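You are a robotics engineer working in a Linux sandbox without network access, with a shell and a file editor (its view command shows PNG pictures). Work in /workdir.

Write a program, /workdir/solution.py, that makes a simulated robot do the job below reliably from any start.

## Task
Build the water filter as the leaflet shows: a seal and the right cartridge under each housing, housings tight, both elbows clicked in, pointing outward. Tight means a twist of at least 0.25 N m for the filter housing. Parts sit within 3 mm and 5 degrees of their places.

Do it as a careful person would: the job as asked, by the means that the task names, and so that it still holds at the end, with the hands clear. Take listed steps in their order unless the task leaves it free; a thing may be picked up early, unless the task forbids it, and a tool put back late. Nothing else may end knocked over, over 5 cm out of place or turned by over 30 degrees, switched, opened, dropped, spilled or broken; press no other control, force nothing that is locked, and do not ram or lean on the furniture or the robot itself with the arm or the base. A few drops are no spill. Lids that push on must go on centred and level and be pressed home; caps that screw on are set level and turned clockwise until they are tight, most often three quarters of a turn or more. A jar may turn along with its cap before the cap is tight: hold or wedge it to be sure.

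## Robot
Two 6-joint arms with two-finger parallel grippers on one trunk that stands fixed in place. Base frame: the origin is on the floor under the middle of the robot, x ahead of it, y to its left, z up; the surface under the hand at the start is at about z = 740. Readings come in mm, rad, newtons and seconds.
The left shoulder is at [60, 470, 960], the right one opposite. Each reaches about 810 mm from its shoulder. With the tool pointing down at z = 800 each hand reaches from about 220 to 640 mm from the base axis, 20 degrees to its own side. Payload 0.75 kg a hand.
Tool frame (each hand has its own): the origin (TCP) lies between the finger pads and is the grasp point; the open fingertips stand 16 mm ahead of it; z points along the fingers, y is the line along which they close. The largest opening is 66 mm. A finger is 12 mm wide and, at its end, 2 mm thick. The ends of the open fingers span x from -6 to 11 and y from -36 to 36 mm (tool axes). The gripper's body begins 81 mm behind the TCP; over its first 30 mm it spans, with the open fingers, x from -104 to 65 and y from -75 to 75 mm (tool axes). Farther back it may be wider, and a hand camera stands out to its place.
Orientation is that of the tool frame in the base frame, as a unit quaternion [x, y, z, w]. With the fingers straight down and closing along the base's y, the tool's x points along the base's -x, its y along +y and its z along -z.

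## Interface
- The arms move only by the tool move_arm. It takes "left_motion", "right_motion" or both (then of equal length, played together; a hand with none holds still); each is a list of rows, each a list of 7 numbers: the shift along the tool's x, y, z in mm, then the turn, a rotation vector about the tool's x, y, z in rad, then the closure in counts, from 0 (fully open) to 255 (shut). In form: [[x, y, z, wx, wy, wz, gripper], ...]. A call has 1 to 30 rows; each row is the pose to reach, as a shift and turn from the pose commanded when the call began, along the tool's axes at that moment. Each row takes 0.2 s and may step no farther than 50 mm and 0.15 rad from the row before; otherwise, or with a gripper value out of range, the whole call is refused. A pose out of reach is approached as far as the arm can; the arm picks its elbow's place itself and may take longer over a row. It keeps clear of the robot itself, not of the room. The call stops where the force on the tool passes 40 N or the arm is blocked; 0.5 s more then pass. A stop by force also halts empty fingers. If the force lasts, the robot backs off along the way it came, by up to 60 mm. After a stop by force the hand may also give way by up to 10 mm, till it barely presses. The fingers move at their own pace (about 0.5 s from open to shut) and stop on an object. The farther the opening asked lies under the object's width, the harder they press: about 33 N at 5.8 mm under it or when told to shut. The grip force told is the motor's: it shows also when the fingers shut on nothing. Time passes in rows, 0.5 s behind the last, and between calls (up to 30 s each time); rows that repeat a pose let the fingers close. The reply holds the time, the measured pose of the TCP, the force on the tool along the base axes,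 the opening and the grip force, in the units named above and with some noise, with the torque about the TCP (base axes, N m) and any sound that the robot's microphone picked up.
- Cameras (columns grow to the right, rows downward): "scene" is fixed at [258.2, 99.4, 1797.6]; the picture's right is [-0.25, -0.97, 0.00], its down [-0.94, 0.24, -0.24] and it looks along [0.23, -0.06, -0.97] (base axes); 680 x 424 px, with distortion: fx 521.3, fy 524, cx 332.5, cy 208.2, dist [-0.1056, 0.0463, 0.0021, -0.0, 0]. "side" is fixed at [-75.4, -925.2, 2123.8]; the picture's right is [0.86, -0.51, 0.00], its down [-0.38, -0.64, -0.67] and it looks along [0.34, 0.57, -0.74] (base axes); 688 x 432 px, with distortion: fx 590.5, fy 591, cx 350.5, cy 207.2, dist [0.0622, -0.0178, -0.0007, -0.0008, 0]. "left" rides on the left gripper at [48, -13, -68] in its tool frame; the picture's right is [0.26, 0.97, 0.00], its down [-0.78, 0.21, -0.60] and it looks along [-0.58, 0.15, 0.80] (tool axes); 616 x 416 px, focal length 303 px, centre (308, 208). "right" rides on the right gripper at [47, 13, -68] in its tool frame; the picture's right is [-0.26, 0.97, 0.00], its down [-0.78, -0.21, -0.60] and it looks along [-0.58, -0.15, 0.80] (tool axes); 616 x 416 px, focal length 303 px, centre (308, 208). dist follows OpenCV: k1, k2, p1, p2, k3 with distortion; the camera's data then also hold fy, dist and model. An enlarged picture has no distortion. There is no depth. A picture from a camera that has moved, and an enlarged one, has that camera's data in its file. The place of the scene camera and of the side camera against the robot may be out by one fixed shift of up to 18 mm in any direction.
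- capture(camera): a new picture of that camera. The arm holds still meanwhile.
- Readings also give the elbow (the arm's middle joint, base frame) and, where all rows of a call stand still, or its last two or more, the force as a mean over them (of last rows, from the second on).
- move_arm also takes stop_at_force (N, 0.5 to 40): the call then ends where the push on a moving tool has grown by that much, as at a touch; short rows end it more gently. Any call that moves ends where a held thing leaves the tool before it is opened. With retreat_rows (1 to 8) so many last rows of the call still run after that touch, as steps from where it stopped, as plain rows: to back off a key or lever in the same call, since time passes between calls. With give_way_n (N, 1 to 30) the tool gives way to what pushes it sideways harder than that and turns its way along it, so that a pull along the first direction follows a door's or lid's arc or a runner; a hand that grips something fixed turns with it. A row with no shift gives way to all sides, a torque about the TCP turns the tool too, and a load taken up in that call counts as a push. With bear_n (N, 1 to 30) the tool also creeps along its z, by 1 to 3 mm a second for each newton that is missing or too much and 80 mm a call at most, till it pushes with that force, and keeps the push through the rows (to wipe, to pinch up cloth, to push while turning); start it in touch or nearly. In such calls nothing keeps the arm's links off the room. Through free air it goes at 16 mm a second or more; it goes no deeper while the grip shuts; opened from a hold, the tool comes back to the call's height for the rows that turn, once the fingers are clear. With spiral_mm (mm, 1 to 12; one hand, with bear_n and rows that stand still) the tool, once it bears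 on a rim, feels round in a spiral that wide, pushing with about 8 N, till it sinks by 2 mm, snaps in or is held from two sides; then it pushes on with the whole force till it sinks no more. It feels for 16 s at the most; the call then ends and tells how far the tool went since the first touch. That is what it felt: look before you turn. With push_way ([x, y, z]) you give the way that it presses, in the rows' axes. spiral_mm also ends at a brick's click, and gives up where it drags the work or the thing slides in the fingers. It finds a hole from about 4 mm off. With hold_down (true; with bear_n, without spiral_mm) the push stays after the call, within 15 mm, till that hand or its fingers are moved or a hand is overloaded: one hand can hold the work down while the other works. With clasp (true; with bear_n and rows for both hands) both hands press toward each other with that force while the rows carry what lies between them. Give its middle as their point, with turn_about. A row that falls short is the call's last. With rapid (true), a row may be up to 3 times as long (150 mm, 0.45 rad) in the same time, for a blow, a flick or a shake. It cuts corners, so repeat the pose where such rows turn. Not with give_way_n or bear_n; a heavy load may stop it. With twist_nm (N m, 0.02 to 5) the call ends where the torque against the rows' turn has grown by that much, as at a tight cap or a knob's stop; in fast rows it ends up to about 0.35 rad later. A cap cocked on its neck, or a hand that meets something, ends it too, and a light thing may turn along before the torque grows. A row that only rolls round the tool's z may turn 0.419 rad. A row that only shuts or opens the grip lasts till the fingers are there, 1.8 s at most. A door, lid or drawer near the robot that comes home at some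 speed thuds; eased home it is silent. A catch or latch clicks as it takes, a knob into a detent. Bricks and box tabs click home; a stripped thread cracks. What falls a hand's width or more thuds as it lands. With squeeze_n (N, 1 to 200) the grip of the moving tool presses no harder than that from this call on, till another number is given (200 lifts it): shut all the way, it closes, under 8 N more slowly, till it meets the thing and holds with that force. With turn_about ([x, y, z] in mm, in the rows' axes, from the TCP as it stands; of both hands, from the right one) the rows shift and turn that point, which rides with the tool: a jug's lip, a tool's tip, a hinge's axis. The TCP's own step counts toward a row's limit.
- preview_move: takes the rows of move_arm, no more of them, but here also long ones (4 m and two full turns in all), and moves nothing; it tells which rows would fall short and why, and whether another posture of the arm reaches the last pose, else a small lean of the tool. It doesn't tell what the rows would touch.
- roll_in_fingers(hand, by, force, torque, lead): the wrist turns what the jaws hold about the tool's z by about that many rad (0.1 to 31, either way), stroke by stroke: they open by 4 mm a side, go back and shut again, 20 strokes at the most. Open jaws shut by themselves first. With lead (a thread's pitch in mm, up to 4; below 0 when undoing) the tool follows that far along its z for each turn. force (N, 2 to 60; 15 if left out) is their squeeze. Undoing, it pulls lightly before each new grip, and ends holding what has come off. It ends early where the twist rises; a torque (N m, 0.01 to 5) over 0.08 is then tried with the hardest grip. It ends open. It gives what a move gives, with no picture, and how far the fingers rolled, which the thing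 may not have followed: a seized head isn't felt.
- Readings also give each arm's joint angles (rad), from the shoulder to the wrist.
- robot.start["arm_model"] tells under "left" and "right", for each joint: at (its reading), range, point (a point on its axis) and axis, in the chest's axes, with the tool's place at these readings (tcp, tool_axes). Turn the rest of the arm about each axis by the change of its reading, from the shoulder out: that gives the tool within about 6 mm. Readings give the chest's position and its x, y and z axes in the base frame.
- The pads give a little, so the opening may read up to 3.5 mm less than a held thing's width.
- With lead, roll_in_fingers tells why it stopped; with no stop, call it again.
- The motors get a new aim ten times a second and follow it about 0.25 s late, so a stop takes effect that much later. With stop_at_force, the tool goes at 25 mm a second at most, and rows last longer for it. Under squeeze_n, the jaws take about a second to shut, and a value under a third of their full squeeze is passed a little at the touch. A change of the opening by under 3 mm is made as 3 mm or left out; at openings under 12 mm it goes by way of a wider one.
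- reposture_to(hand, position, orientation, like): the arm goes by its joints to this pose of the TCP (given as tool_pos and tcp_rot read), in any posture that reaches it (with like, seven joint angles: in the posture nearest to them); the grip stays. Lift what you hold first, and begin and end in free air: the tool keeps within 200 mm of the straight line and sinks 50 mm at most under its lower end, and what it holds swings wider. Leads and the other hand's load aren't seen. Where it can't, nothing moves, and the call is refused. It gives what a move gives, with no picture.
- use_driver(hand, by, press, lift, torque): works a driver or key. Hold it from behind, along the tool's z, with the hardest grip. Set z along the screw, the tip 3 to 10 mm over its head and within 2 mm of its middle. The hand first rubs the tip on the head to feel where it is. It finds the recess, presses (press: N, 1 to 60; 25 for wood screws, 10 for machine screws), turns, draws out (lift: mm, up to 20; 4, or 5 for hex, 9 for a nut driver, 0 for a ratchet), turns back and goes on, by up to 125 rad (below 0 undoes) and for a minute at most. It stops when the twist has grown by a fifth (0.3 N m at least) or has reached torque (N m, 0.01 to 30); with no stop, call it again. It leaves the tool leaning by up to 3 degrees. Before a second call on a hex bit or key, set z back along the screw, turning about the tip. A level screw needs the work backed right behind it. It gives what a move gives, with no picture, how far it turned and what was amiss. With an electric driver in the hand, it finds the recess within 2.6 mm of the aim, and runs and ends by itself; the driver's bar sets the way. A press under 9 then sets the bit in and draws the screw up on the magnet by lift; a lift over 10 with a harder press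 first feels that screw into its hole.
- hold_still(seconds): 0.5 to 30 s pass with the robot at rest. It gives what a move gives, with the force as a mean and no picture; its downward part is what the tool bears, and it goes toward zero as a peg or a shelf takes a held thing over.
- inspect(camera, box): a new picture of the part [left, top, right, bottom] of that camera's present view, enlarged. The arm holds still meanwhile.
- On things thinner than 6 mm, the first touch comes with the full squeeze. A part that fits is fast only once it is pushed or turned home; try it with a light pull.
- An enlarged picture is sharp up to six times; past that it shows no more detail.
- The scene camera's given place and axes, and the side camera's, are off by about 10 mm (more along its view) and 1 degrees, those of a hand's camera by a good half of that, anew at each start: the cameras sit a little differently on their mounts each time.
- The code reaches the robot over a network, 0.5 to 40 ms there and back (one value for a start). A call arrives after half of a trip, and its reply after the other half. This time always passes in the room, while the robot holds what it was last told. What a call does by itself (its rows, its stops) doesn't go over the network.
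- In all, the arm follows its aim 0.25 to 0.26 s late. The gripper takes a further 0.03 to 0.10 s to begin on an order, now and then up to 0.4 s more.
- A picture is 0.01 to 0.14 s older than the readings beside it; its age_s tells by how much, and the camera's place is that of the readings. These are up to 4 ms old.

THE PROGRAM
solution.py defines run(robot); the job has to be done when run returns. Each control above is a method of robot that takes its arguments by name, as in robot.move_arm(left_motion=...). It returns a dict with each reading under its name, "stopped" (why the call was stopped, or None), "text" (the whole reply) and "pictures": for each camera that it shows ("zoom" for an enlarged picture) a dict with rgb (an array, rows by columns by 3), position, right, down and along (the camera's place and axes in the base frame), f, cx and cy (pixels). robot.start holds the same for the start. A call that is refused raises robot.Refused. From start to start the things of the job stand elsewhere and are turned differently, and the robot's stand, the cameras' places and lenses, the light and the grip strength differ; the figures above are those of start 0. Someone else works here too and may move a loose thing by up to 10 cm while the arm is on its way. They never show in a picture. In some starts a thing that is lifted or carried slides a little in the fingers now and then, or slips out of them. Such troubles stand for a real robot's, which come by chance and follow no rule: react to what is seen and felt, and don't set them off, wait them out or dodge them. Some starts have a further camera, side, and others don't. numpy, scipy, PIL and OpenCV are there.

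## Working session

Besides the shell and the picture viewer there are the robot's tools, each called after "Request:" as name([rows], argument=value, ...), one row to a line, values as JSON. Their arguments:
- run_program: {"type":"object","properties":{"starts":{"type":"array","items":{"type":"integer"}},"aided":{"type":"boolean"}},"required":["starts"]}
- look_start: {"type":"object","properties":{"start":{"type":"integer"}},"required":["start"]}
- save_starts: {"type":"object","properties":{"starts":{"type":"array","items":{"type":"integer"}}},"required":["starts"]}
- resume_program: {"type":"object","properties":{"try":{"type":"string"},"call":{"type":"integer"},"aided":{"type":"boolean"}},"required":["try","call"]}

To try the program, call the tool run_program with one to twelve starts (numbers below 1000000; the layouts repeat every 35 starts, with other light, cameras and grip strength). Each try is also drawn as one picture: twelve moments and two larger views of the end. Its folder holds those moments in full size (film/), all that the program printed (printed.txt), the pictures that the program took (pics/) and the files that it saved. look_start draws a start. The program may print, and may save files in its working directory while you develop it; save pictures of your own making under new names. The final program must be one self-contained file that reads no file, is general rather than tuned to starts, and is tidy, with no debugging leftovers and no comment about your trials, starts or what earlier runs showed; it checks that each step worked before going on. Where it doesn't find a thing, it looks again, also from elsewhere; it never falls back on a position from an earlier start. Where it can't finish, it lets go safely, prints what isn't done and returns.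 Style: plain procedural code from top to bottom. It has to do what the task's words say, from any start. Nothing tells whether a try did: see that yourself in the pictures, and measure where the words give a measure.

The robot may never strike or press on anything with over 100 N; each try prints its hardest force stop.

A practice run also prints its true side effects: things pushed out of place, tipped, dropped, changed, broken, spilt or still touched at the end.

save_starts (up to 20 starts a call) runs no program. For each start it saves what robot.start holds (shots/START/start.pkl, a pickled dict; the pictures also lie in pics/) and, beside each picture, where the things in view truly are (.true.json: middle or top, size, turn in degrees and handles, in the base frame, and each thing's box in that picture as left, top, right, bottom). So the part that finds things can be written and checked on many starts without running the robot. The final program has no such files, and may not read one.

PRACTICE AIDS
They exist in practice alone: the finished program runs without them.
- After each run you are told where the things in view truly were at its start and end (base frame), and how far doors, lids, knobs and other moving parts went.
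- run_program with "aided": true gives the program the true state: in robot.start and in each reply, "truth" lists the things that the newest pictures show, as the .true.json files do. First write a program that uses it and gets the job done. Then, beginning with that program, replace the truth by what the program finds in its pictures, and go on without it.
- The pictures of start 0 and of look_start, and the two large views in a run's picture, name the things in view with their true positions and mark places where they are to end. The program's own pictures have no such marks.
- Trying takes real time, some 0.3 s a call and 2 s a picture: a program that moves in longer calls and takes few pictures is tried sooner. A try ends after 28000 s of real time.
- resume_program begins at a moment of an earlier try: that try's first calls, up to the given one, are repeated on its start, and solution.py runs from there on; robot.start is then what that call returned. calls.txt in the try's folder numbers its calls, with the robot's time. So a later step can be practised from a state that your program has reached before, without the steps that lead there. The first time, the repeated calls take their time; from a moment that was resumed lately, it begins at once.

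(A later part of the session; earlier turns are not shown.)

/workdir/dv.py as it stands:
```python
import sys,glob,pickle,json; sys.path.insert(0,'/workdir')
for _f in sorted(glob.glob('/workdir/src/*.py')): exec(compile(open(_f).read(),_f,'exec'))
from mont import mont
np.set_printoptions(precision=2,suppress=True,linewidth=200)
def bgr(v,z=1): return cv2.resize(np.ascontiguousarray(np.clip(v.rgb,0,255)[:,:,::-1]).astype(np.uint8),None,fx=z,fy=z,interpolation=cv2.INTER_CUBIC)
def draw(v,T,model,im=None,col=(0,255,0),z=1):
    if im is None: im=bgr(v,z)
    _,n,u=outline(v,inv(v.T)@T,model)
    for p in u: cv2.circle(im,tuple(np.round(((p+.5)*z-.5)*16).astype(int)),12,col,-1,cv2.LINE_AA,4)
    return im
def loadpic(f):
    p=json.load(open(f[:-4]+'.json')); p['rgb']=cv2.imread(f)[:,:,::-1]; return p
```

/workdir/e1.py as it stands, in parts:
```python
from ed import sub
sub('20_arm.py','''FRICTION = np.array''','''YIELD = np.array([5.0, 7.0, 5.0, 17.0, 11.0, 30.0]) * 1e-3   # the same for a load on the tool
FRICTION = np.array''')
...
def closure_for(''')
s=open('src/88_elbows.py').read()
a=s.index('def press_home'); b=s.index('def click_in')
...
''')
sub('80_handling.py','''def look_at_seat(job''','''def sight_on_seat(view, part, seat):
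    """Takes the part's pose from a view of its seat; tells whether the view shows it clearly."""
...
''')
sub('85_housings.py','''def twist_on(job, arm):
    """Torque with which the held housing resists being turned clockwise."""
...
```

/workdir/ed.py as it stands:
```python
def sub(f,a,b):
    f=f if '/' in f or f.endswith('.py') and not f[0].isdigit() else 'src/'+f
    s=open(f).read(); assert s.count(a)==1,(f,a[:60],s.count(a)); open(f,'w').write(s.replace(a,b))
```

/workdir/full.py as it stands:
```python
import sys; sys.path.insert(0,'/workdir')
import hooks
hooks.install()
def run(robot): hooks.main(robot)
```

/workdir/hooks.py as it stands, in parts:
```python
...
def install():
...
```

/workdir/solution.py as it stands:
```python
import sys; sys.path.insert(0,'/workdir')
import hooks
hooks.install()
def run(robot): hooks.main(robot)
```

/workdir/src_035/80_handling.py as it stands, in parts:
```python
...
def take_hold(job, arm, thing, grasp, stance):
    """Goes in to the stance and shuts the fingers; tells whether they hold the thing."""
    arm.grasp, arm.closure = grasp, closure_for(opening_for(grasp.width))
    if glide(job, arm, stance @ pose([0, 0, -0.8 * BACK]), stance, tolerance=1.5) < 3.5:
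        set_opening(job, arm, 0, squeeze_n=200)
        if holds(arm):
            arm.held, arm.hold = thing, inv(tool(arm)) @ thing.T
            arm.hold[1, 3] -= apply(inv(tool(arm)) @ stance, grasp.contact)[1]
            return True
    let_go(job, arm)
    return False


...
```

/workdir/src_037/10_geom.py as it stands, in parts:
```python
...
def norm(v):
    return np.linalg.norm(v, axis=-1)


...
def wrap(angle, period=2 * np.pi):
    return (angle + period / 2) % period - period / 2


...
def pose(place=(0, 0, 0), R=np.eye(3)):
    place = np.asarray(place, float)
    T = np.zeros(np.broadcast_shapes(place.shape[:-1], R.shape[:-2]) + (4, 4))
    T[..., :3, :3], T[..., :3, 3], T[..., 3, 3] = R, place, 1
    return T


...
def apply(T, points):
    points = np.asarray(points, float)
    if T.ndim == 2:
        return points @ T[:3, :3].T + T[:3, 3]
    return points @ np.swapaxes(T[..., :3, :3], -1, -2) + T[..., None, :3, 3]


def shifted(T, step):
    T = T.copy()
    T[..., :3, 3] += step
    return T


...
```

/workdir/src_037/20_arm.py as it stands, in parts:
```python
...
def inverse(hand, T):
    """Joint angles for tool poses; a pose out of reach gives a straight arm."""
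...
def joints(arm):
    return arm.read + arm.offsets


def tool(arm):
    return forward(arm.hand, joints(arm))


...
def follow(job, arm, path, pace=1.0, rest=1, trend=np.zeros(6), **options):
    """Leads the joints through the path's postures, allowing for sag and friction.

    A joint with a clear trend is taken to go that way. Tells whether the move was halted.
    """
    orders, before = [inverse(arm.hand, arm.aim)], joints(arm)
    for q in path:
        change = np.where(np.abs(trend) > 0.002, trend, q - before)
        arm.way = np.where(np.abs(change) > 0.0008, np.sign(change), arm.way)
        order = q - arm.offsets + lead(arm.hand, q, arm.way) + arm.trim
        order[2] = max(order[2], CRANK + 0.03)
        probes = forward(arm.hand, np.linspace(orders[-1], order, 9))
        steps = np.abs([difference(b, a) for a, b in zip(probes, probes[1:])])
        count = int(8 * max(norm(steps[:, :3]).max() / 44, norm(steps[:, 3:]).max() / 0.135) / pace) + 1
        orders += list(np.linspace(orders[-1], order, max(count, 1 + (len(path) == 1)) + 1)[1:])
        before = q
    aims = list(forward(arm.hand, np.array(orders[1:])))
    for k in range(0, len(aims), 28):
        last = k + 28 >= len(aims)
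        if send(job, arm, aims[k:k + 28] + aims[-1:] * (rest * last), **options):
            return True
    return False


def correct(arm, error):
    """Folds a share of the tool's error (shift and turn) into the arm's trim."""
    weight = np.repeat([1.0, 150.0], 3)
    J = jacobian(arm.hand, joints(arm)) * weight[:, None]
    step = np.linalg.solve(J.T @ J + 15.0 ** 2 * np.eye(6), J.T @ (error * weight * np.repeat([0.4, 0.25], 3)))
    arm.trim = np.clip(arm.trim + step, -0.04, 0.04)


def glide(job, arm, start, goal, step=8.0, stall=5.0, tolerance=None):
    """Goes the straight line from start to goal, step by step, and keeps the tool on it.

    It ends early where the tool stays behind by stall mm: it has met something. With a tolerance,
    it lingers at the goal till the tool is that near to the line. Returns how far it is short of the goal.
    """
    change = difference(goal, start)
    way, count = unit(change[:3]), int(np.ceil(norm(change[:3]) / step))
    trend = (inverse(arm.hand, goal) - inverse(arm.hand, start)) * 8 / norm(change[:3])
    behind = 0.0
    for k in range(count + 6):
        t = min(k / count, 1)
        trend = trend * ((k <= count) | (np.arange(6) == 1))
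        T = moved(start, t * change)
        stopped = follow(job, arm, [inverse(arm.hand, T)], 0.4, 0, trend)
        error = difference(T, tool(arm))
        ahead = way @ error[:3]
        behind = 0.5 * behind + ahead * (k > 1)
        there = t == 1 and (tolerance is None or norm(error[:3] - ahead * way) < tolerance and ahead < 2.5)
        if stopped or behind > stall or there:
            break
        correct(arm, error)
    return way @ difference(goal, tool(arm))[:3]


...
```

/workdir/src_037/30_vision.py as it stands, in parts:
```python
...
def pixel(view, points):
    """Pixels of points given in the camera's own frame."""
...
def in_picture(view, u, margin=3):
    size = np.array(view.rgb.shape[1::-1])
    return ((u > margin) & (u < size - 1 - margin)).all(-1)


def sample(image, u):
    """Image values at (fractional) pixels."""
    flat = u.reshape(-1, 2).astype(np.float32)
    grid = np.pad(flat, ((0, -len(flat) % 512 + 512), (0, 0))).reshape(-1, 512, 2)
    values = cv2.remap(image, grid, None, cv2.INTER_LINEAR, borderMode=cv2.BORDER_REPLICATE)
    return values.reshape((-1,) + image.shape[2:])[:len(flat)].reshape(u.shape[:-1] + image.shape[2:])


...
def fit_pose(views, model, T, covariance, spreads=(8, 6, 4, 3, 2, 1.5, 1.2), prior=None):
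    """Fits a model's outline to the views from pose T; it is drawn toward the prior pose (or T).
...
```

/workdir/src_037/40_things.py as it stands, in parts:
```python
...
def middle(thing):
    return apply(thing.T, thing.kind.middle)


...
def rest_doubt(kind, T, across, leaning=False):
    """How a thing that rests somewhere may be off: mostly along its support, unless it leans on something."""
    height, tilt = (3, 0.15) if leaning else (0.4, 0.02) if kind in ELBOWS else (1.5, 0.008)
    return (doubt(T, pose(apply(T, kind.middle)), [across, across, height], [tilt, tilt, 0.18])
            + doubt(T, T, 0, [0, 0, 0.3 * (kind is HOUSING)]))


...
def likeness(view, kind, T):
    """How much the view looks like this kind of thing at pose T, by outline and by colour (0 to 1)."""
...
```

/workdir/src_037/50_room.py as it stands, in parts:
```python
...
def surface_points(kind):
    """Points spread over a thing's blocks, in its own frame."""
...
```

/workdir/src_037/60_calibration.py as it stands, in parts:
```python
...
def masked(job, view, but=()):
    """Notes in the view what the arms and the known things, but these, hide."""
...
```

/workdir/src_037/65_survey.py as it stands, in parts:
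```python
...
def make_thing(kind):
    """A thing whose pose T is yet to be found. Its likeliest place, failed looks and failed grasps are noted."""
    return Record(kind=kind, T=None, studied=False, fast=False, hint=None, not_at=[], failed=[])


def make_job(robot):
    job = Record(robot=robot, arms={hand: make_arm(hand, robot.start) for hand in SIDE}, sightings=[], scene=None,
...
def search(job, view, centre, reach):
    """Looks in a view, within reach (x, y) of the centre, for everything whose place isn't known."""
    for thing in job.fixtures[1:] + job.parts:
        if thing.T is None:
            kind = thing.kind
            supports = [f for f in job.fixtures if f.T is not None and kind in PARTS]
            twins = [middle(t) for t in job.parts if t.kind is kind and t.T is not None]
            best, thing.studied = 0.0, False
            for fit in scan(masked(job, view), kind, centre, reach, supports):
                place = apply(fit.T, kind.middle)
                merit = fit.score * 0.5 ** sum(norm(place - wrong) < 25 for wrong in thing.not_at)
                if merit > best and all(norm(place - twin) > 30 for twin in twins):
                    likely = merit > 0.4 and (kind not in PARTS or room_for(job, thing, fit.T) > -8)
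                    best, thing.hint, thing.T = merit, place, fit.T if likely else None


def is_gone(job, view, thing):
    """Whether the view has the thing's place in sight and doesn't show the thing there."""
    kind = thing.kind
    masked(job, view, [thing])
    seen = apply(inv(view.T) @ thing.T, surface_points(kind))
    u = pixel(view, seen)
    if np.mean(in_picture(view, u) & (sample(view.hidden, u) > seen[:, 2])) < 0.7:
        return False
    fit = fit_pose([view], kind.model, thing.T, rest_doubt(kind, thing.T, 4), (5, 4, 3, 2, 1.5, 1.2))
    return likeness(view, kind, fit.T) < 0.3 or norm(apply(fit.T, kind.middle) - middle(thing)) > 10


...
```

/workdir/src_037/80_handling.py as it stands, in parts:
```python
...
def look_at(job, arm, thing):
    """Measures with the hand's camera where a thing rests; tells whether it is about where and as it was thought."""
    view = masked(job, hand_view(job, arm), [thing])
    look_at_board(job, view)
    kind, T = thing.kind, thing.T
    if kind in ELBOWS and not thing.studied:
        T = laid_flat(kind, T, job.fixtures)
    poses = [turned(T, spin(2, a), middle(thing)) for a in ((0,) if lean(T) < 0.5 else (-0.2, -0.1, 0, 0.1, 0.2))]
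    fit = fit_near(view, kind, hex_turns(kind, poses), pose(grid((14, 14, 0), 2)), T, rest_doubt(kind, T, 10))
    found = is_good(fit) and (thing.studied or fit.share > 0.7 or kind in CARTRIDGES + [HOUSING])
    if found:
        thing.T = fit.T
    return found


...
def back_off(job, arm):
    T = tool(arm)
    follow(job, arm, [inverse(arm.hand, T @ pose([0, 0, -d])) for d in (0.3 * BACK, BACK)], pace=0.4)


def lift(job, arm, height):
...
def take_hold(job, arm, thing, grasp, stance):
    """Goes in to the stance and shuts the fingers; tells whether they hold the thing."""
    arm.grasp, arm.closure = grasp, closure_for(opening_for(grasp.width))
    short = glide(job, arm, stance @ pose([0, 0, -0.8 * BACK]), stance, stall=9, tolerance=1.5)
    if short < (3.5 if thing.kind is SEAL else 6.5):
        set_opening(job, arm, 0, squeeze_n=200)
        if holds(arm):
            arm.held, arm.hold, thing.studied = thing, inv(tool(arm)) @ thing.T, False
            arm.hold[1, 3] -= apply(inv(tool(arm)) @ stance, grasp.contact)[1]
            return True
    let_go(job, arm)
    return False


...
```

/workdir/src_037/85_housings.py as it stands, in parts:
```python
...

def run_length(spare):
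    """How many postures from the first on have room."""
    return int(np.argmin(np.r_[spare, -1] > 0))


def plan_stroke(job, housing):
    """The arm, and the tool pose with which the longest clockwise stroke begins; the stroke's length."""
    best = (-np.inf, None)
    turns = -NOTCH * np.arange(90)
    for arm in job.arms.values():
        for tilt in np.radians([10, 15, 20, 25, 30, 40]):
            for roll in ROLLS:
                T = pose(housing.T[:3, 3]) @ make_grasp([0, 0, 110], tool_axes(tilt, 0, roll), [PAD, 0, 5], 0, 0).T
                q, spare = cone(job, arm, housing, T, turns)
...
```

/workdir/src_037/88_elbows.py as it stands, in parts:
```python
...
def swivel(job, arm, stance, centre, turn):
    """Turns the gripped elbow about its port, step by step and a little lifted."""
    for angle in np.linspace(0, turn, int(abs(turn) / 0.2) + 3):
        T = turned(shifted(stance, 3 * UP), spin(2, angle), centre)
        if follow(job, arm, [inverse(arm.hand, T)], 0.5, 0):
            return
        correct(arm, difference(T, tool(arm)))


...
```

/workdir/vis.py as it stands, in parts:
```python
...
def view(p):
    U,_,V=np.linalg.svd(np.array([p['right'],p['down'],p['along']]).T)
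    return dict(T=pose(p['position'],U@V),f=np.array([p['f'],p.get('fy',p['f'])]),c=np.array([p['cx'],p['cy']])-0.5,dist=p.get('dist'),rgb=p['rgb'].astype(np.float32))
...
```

```bash
cd /workdir && python - <<'E'
import pickle,numpy as np
from hooks import *
np.set_printoptions(precision=1,suppress=True,linewidth=200)
tr=pickle.load(open('runs/037_start9/trace.pkl','rb'))
p=None
for t in tr:
    if 636<=t[0]<=699:
        print(t[0],'err',t[3][:3],'way',t[4].astype(int),'trim',t[5]*1e3,'aim-read',(t[8]-t[7])*1e3,'dq',None if p is None else (t[7]-p)*1e3); p=t[7]
print(p)
E
```

```text
637 err [-0.2 -0.3  2.1] way [ 1  1 -1  1 -1 -1] trim [ 0.6 -0.4 -2.3 -0.9  3.7  2.2] aim-read [  6.3  -9.6 -25.5   5.9  16.2   3.1] dq None
638 err [ 0.5 -0.2  1.1] way [ 1  1 -1 -1 -1 -1] trim [ 1.   1.4 -7.  -1.9  8.2  3.6] aim-read [  6.5  -3.8 -34.8  -0.4  23.3   2.3] dq [ 0.4  0.4  6.7  0.1 -7.5 -1.9]
639 err [ 1.  -0.4 -0.8] way [ 1  1 -1 -1 -1 -1] trim [  1.5   4.9 -12.2  -2.8  11.4   5.3] aim-read [  7.    1.5 -40.1  -1.2  23.3   6.1] dq [-0.1  3.1  0.2 -0.3  0.5 -7.1]
640 err [ 2.3 -0.7  1.8] way [ 1  1 -1 -1 -1 -1] trim [  1.8   6.6 -18.5  -2.7  15.    7. ] aim-read [  6.7  -0.7 -44.9   2.   24.9   3.3] dq [ 0.8 12.2 -0.9 -4.2 -2.3 -0. ]
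641 err [ 1.7 -0.5  1.1] way [ 1  1 -1 -1 -1 -1] trim [  2.    8.  -22.9  -2.6  17.3   7.5] aim-read [  6.7  -0.6 -45.6   1.8  24.4   2. ] dq [ 0.3  8.5 -6.3  0.2  0.1 -1.7]
642 err [ 1.4 -0.4  1.4] way [ 1  1 -1 -1  1 -1] trim [  2.2   7.9 -25.5  -2.6  18.    8.1] aim-read [  6.9  -4.5 -43.    1.9  23.4   2.7] dq [-0.   5.2 -7.   0.   6.8 -0.1]
643 err [ 1.2 -0.3  1.1] way [ 1  1 -1 -1  1 -1] trim [  2.4   7.9 -27.6  -2.5  18.5   8.7] aim-read [  6.9  -4.4 -44.4   2.1  23.8   3.5] dq [ 0.3 -0.2 -1.1 -0.2  0.3 -0.2]
644 err [ 1.1 -0.3  0.9] way [ 1  1 -1 -1  1 -1] trim [  2.5   7.7 -29.2  -2.4  18.6   9.1] aim-read [  6.9  -5.1 -44.8   2.2  22.8   3.9] dq [ 0.1  0.7 -1.7 -0.1  1.6  0.2]
647 err [-0.7  1.2 -0.9] way [ 1  1 -1  1 -1 -1] trim [  1.8   7.8 -28.3  -3.8  18.9   8.3] aim-read [  5.5  -2.9 -43.    2.7  22.8   4.7] dq [ 0.4 -0.1 -3.6  9.6  0.1 -1.8]
648 err [-0.3  0.2  0.1] way [-1  1 -1 -1 -1 -1] trim [  1.8   7.  -27.2  -4.1  18.3   7.2] aim-read [ -2.4  -6.2 -39.6  -0.3  18.9   0.4] dq [-1.3 10.7 -3.4 -3.5  0.1 -1.3]
649 err [-0.7 -0.1 -1.7] way [-1  1 -1 -1 -1 -1] trim [  2.1   7.2 -25.3  -4.3  16.2   5.1] aim-read [ -1.7  -4.9 -36.   -0.5  13.9  -3.3] dq [-0.7  5.4 -3.5 -0.1  0.2 -2.2]
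651 err [-0.2 -0.4  1.3] way [ 1  1 -1 -1 -1 -1] trim [  2.3   6.1 -24.9  -3.9  16.7   5.5] aim-read [  6.9  -6.7 -39.    1.4  20.2   1.6] dq [ -0.2   0.6   7.8  -0.7 -10.9  -6.9]
652 err [-1.7  0.1 -1.9] way [ 1  1 -1  1 -1 -1] trim [  2.5   7.3 -23.4  -4.   17.    4.7] aim-read [  7.1  -0.  -39.    5.1  23.7   2.2] dq [ 0.1 -0.3 -0.7  1.8 -7.1 -5. ]
653 err [-1.9  0.8 -3.5] way [ 1  1 -1  1 -1 -1] trim [  2.3   9.7 -21.9  -5.3  16.9   4.8] aim-read [  6.9   4.1 -38.6   0.8  23.4   7.3] dq [  0.3   4.6  -0.2   4.3  -3.3 -10.7]
659 err [ 1.1 -1.1  7. ] way [ 1  1 -1 -1 -1 -1] trim [ 1.  -3.2 -4.5 -0.2  6.   4.7] aim-read [  7.1 -17.2 -30.    3.   20.7   6.9] dq [ -0.3 -45.1  20.9 -10.9  13.9  31.7]
660 err [ 1.4 -1.   4. ] way [ 1  1 -1 -1 -1 -1] trim [ 1.9 -3.6 -9.7 -0.5 10.8  7.6] aim-read [  7.8 -13.4 -36.5   2.6  24.2   6.6] dq [ 0.2 -0.5  1.8  0.2 -1.6  0.1]
661 err [ 1.4 -1.   0.8] way [ 1  1 -1 -1 -1 -1] trim [  2.7  -1.4 -15.3  -0.8  14.1   8.7] aim-read [  8.7  -7.3 -42.3   2.3  25.    4.9] dq [ 0.   0.1  0.1 -0.1  0.  -0. ]
662 err [ 0.9 -0.7 -0.9] way [ 1  1 -1 -1 -1 -1] trim [  3.3   1.1 -18.9  -1.1  15.3   8.1] aim-read [  8.7  -5.3 -41.2   2.3  21.5   1.5] dq [ 0.8  6.9 -7.1 -0.4  2.8 -0.2]
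663 err [ 1.5 -0.7 -2. ] way [ 1  1 -1 -1 -1 -1] trim [  3.8   4.6 -23.2  -1.4  15.5   7.8] aim-read [  9.2  -1.2 -45.3   1.9  18.6   2.2] dq [ 0.1  5.1 -0.2  0.1  0.2 -5.8]
664 err [ 0.7 -0.2 -1.4] way [ 1  1 -1 -1  1 -1] trim [  4.1   6.7 -25.5  -1.8  15.6   7.5] aim-read [  9.   -1.3 -44.4   1.4  22.2   3.1] dq [ 0.7  3.6 -5.1  0.2  0.  -1.2]
667 err [-0.7  0.3 -0.3] way [ 1  1 -1  1 -1 -1] trim [  4.1   6.6 -24.9  -2.5  16.    7.5] aim-read [  8.8  -4.3 -40.3   4.9  20.1   4.6] dq [-0.3  5.4 -4.6  5.4 -0.1 -2. ]
668 err [-0.1 -0.2 -1.1] way [ 1  1 -1 -1 -1 -1] trim [  4.3   7.5 -25.   -2.4  15.6   6.7] aim-read [  8.7  -2.2 -40.    2.3  17.7   1.2] dq [ 0.1  5.1 -0.5 -3.3 -1.5 -1.6]
669 err [ 0.9 -0.1 -0.7] way [ 1  1 -1 -1 -1 -1] trim [  4.3   8.4 -26.2  -2.4  14.7   5.7] aim-read [  8.5  -2.9 -40.7   2.4  13.6  -2.2] dq [ 0.4  9.  -0.4 -0.  -0.4 -2.2]
670 err [ 0.8  0.2 -0.1] way [ 1  1 -1 -1 -1 -1] trim [  3.9   8.7 -26.9  -2.2  14.2   4.6] aim-read [  7.5  -3.3 -40.8   2.9  14.   -3.3] dq [ 0.9  1.4 -1.1 -0.4 -1.4  0.1]
671 err [-0.6  0.4  1. ] way [-1  1 -1 -1 -1 -1] trim [  3.6   7.1 -25.3  -2.5  14.2   4.6] aim-read [ -1.   -7.1 -37.    1.4  16.1   0.8] dq [-0.4  4.  -4.5  1.6 -2.6 -5.2]
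673 err [0.7 0.2 2.6] way [-1  1 -1 -1 -1 -1] trim [  3.4   5.4 -26.1  -2.7  15.7   6.6] aim-read [ -1.3  -9.  -41.5   1.6  19.6   5.8] dq [-0.1 -0.1  6.9  0.  -4.2 -4.9]
674 err [ 0.1  0.1 -0.9] way [-1  1 -1 -1 -1 -1] trim [  3.3   6.1 -26.3  -2.9  15.2   6.5] aim-read [ -0.9  -4.4 -41.1   0.8  16.7   3. ] dq [-0.7  1.2 -2.3  0.7  0.3 -0.1]
675 err [-1.3  0.3 -2.6] way [-1  1 -1 -1 -1 -1] trim [  3.3   7.7 -24.8  -3.1  14.5   5.4] aim-read [ -1.   -0.2 -38.7   1.   17.8   2.2] dq [ 0.1  4.  -3.9 -0.5 -5.6 -4. ]
681 err [ 0.9 -0.7  5.1] way [ 1  1 -1  1 -1 -1] trim [ 0.8 -2.1 -4.  -0.8  4.9  3.9] aim-read [  6.7 -14.7 -28.7   6.2  17.7   5.7] dq [  0.9 -49.5  19.7  -3.8  17.   28.4]
682 err [ 0.7 -0.6  2.1] way [ 1  1 -1 -1 -1 -1] trim [ 1.5 -1.7 -8.  -1.7  8.5  6.1] aim-read [  7.3 -10.4 -33.   -0.   20.1   6. ] dq [ 0.2  0.1  0.1  0.2 -1.6 -1.2]
683 err [ 1.1 -0.6 -0.6] way [ 1  1 -1 -1 -1 -1] trim [  2.    1.1 -12.6  -2.1  10.9   6.7] aim-read [  7.6  -3.9 -38.1   0.6  20.3   3.6] dq [ 0.4  0.4  0.7 -1.6 -0.7 -0.1]
684 err [ 2.1 -0.6 -0. ] way [ 1  1 -1 -1 -1 -1] trim [  2.5   3.7 -18.2  -2.6  12.7   7.2] aim-read [  7.7  -3.5 -42.5   0.2  18.4   1.7] dq [ 0.5  9.1 -0.7 -0.   0.3 -2.1]
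685 err [ 1.1 -0.4 -0.8] way [ 1  1 -1 -1 -1 -1] trim [  2.8   5.6 -21.3  -3.1  13.1   6.1] aim-read [  7.9  -2.8 -41.3  -0.   16.4  -2.4] dq [ 0.2  8.6 -7.3 -0.3 -0.2 -0.2]
686 err [ 1.1 -0.3 -0.6] way [ 1  1 -1 -1  1 -1] trim [  3.1   7.4 -24.4  -3.5  13.9   5.4] aim-read [  8.1  -1.  -44.7  -0.6  21.1  -1.8] dq [ 0.2  0.2  0.3  0.1 -0.8 -1.7]
687 err [ 1.  -0.3  0.2] way [ 1  1 -1 -1  1 -1] trim [  3.3   8.4 -26.9  -3.7  14.7   6. ] aim-read [  8.1  -1.6 -45.6   0.   21.8   2.2] dq [ 0.3  2.4 -2.3 -1.1  0.1 -4.7]
688 err [ 0.6 -0.2  0.1] way [ 1  1 -1 -1  1 -1] trim [  3.5   9.1 -28.6  -3.9  15.3   6.5] aim-read [  8.1  -1.  -46.4  -0.1  22.5   3.1] dq [ 0.2  0.3 -1.7 -0.1  0.  -0.3]
689 err [-0.4 -0.5  0.2] way [ 1  1 -1 -1  1  1] trim [  3.7   8.4 -27.2  -3.1  14.5   6.3] aim-read [  8.1  -4.4 -38.7   3.7  18.4   9.8] dq [ 0.2  4.  -9.3 -4.   4.8  1.7]
690 err [-0.8 -0.3  0.7] way [ 1  1  1  1 -1  1] trim [  3.8   7.3 -25.5  -2.2  14.6   6. ] aim-read [  7.9  -5.2 -25.6   9.9  17.8   9.4] dq [ 0.4  0.1  0.3 -0.2 -3.7  0.3]
692 err [-0.6  0.6 -0.4] way [-1  1 -1  1 -1 -1] trim [  3.4   7.6 -24.9  -2.4  15.4   4.9] aim-read [ -1.4  -2.4 -40.3   6.9  20.6  -0.9] dq [-0.5 -0.4  1.7  7.1  1.9 -0.3]
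693 err [-0.5  0.6 -0.9] way [-1  1 -1  1 -1 -1] trim [  3.    8.1 -24.4  -2.7  15.5   4.2] aim-read [ -1.8  -1.8 -39.1   6.5  19.1  -0.4] dq [ 0.   7.  -1.5  0.1 -1.9 -6.5]
695 err [-0.1  0.3 -0.2] way [-1  1 -1 -1 -1 -1] trim [  2.8   8.5 -24.6  -3.   16.    4.8] aim-read [ -1.7  -2.1 -40.2   0.8  19.7   3.2] dq [-0.4  8.7 -0.4 -0.3 -3.6 -9.3]
696 err [-0.3 -0.6 -0.7] way [-1  1 -1 -1 -1 -1] trim [  3.5   9.1 -24.9  -3.3  15.9   5.9] aim-read [  0.5  -0.9 -41.2  -0.1  19.1   6.1] dq [-2.4  6.6 -0.4  0.7 -3.  -7. ]
697 err [-0.1 -0.8  1.1] way [ 1  1 -1 -1 -1 -1] trim [  4.1   8.9 -25.8  -3.   17.2   6.9] aim-read [  9.4  -1.8 -43.4   1.6  23.5   4.8] dq [ 0.3  9.   0.6 -2.  -8.5 -2.2]
698 err [ 0.4 -0.5  0.4] way [ 1  1 -1 -1 -1 -1] trim [  4.4   9.2 -26.8  -2.4  17.7   7.2] aim-read [  8.8  -1.6 -42.6   3.4  21.1   2.8] dq [ 1.3  7.2 -3.1 -1.5 -0.3 -1.7]
[ 0.1  0.9  1.4  0.9  1.5 -2.3]
```

```bash
cd /workdir && python - <<'E'
import pickle
st=pickle.load(open('shots/0/start.pkl','rb'))
m=st['arm_model']['left']
print([ (j['range']) for j in (m['joints'] if 'joints' in m else m)] if isinstance(m,dict) and 'joints' in m else m)
E
python - <<'E'
from ed import sub
sub('20_arm.py','''    orders, before = [inverse(arm.hand, arm.aim)], joints(arm)
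''','''    before = joints(arm)
    orders = [before + wrap(inverse(arm.hand, arm.aim) - before)]
''')
sub('20_arm.py','''def correct(arm, error):''','''def run_length(spare):
    """How many of the values, from the first on, are above zero."""
    return int(np.argmin(np.r_[spare, -1] > 0))


def trace(job, arm, poses, *how):
    """Leads the tool through nearby poses, as far as the wrist need not flip over; tells whether it was halted."""
    path = inverse(arm.hand, np.array(poses))
    count = run_length(1.5 - np.abs(np.diff([joints(arm), *path], axis=0)).max(1))
    return count == 0 or follow(job, arm, path[:count], *how) or count < len(path)


def correct(arm, error):''')
sub('20_arm.py','''stopped = follow(job, arm, [inverse(arm.hand, T)], 0.4, 0, trend)''','''stopped = trace(job, arm, [T], 0.4, 0, trend)''')
sub('85_housings.py','''def run_length(spare):
    """How many postures from the first on have room."""
    return int(np.argmin(np.r_[spare, -1] > 0))


''','')
sub('80_handling.py','''    T = tool(arm)
    follow(job, arm, [inverse(arm.hand, T @ pose([0, 0, -d])) for d in (0.3 * BACK, BACK)], pace=0.4)
''','''    trace(job, arm, [tool(arm) @ pose([0, 0, -d]) for d in (0.3 * BACK, BACK)], 0.4)
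''')
sub('80_handling.py','''    T = tool(arm)
    heights = np.linspace(0, height, int(height / 20) + 2)[1:]
    follow(job, arm, [inverse(arm.hand, shifted(T, z * UP)) for z in heights], pace=0.3)
''','''    trace(job, arm, [shifted(tool(arm), z * UP) for z in np.linspace(0, height, int(height / 20) + 2)[1:]], 0.3)
''')
sub('88_elbows.py','''if follow(job, arm, [inverse(arm.hand, T)], 0.5, 0):''','''if trace(job, arm, [T], 0.5, 0):''')
sub('80_handling.py','''    if found:
        thing.T = fit.T
    return found''','''    if found:
        thing.former, thing.T = thing.T, fit.T
    return found''')
sub('65_survey.py','''    """A thing whose pose T is yet to be found. Its likeliest place, failed looks and failed grasps are noted."""
    return Record(kind=kind, T=None, studied=False, fast=False, hint=None, not_at=[], failed=[])''','''    """A thing whose pose T is yet to be found.

    Also noted: its pose before the last close look, its likeliest place, and the looks and grasps that failed.
    """
    return Record(kind=kind, T=None, former=None, studied=False, fast=False, hint=None, not_at=[], failed=[])''')
sub('65_survey.py','''def is_gone(job, view, thing):
    """Whether the view has the thing's place in sight and doesn't show the thing there."""
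    kind = thing.kind
    masked(job, view, [thing])
    seen = apply(inv(view.T) @ thing.T, surface_points(kind))
    u = pixel(view, seen)
    if np.mean(in_picture(view, u) & (sample(view.hidden, u) > seen[:, 2])) < 0.7:
        return False
    fit = fit_pose([view], kind.model, thing.T, rest_doubt(kind, thing.T, 4), (5, 4, 3, 2, 1.5, 1.2))
    return likeness(view, kind, fit.T) < 0.3 or norm(apply(fit.T, kind.middle) - middle(thing)) > 10
''','''def shows(view, kind, T):
    fit = fit_pose([view], kind.model, T, rest_doubt(kind, T, 4), (5, 4, 3, 2, 1.5, 1.2))
    return likeness(view, kind, fit.T) > 0.3 and norm(apply(fit.T, kind.middle) - apply(T, kind.middle)) < 10


def is_gone(job, view, thing):
    """Whether the view has the thing's place in sight and doesn't show the thing there.

    Far from the manifold the scene camera and the hands' cameras differ, so its former pose counts too.
    """
    masked(job, view, [thing])
    seen = apply(inv(view.T) @ thing.T, surface_points(thing.kind))
    u = pixel(view, seen)
    if np.mean(in_picture(view, u) & (sample(view.hidden, u) > seen[:, 2])) < 0.7:
        return False
    return not any(shows(view, thing.kind, T) for T in (thing.T, thing.former) if T is not None)
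''')
sub('80_handling.py','''arm.held, arm.hold, thing.studied = thing, inv(tool(arm)) @ thing.T, False
''','''arm.held, arm.hold = thing, inv(tool(arm)) @ thing.T
            thing.former, thing.studied = None, False
''')
sub('65_survey.py','''            best, thing.studied = 0.0, False
''','''            best, thing.former, thing.studied = 0.0, None, False
''')
E
cat dv.py | head -30; sh build.sh
```

```text
{'at': [0.92101, 0.36704, 0.0, 1.27287, 0.0007, 1.52594, 0.91595], 'range': [[-3.05433, 3.05433], [-1.81514, 1.22173], [0.0, 0.0], [0.03491, 3.10669], [-3.05433, 3.05433], [-1.8326, 2.19911], [-3.05433, 3.05433]], 'point': [[60.0, 470.0, -48.0], [60.0, 470.0, 0.0], [60.0, 470.0, 0.0], [158.8, 340.0, 258.6], [279.5, 181.2, 244.8], [339.8, 101.7, 237.9], [338.2, 103.7, 133.2]], 'axis': [[0.0, 0.0, -1.0], [0.7962, 0.605, 0.0], [0.0, 0.0, 0.0], [0.7962, 0.605, 0.0], [-0.6035, 0.7943, 0.0691], [0.7962, 0.605, -0.0007], [0.0153, -0.019, 0.9997]], 'slides': [False, False, False, False, False, False, False], 'tcp': [336.8, 105.5, 38.2], 'tool_axes': [[-0.9999, 0.0042, 0.0146], [0.0045, 0.9998, 0.0189], [-0.0146, 0.019, -0.9997]]}
import sys,glob,pickle,json; sys.path.insert(0,'/workdir')
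for _f in sorted(glob.glob('/workdir/src/*.py')): exec(compile(open(_f).read(),_f,'exec'))
from mont import mont
np.set_printoptions(precision=2,suppress=True,linewidth=200)
def bgr(v,z=1): return cv2.resize(np.ascontiguousarray(np.clip(v.rgb,0,255)[:,:,::-1]).astype(np.uint8),None,fx=z,fy=z,interpolation=cv2.INTER_CUBIC)
def draw(v,T,model,im=None,col=(0,255,0),z=1):
    if im is None: im=bgr(v,z)
    _,n,u=outline(v,inv(v.T)@T,model)
    for p in u: cv2.circle(im,tuple(np.round(((p+.5)*z-.5)*16).astype(int)),12,col,-1,cv2.LINE_AA,4)
    return im
def loadpic(f):
    p=json.load(open(f[:-4]+'.json')); p['rgb']=cv2.imread(f)[:,:,::-1]; return p
2112 solution.py
```

```bash
cd /workdir && cp full.py solution.py && rm -rf src_038 && cp -r src src_038 && python -c "import hooks; hooks.install(); print('ok')"
```

```text
ok
```

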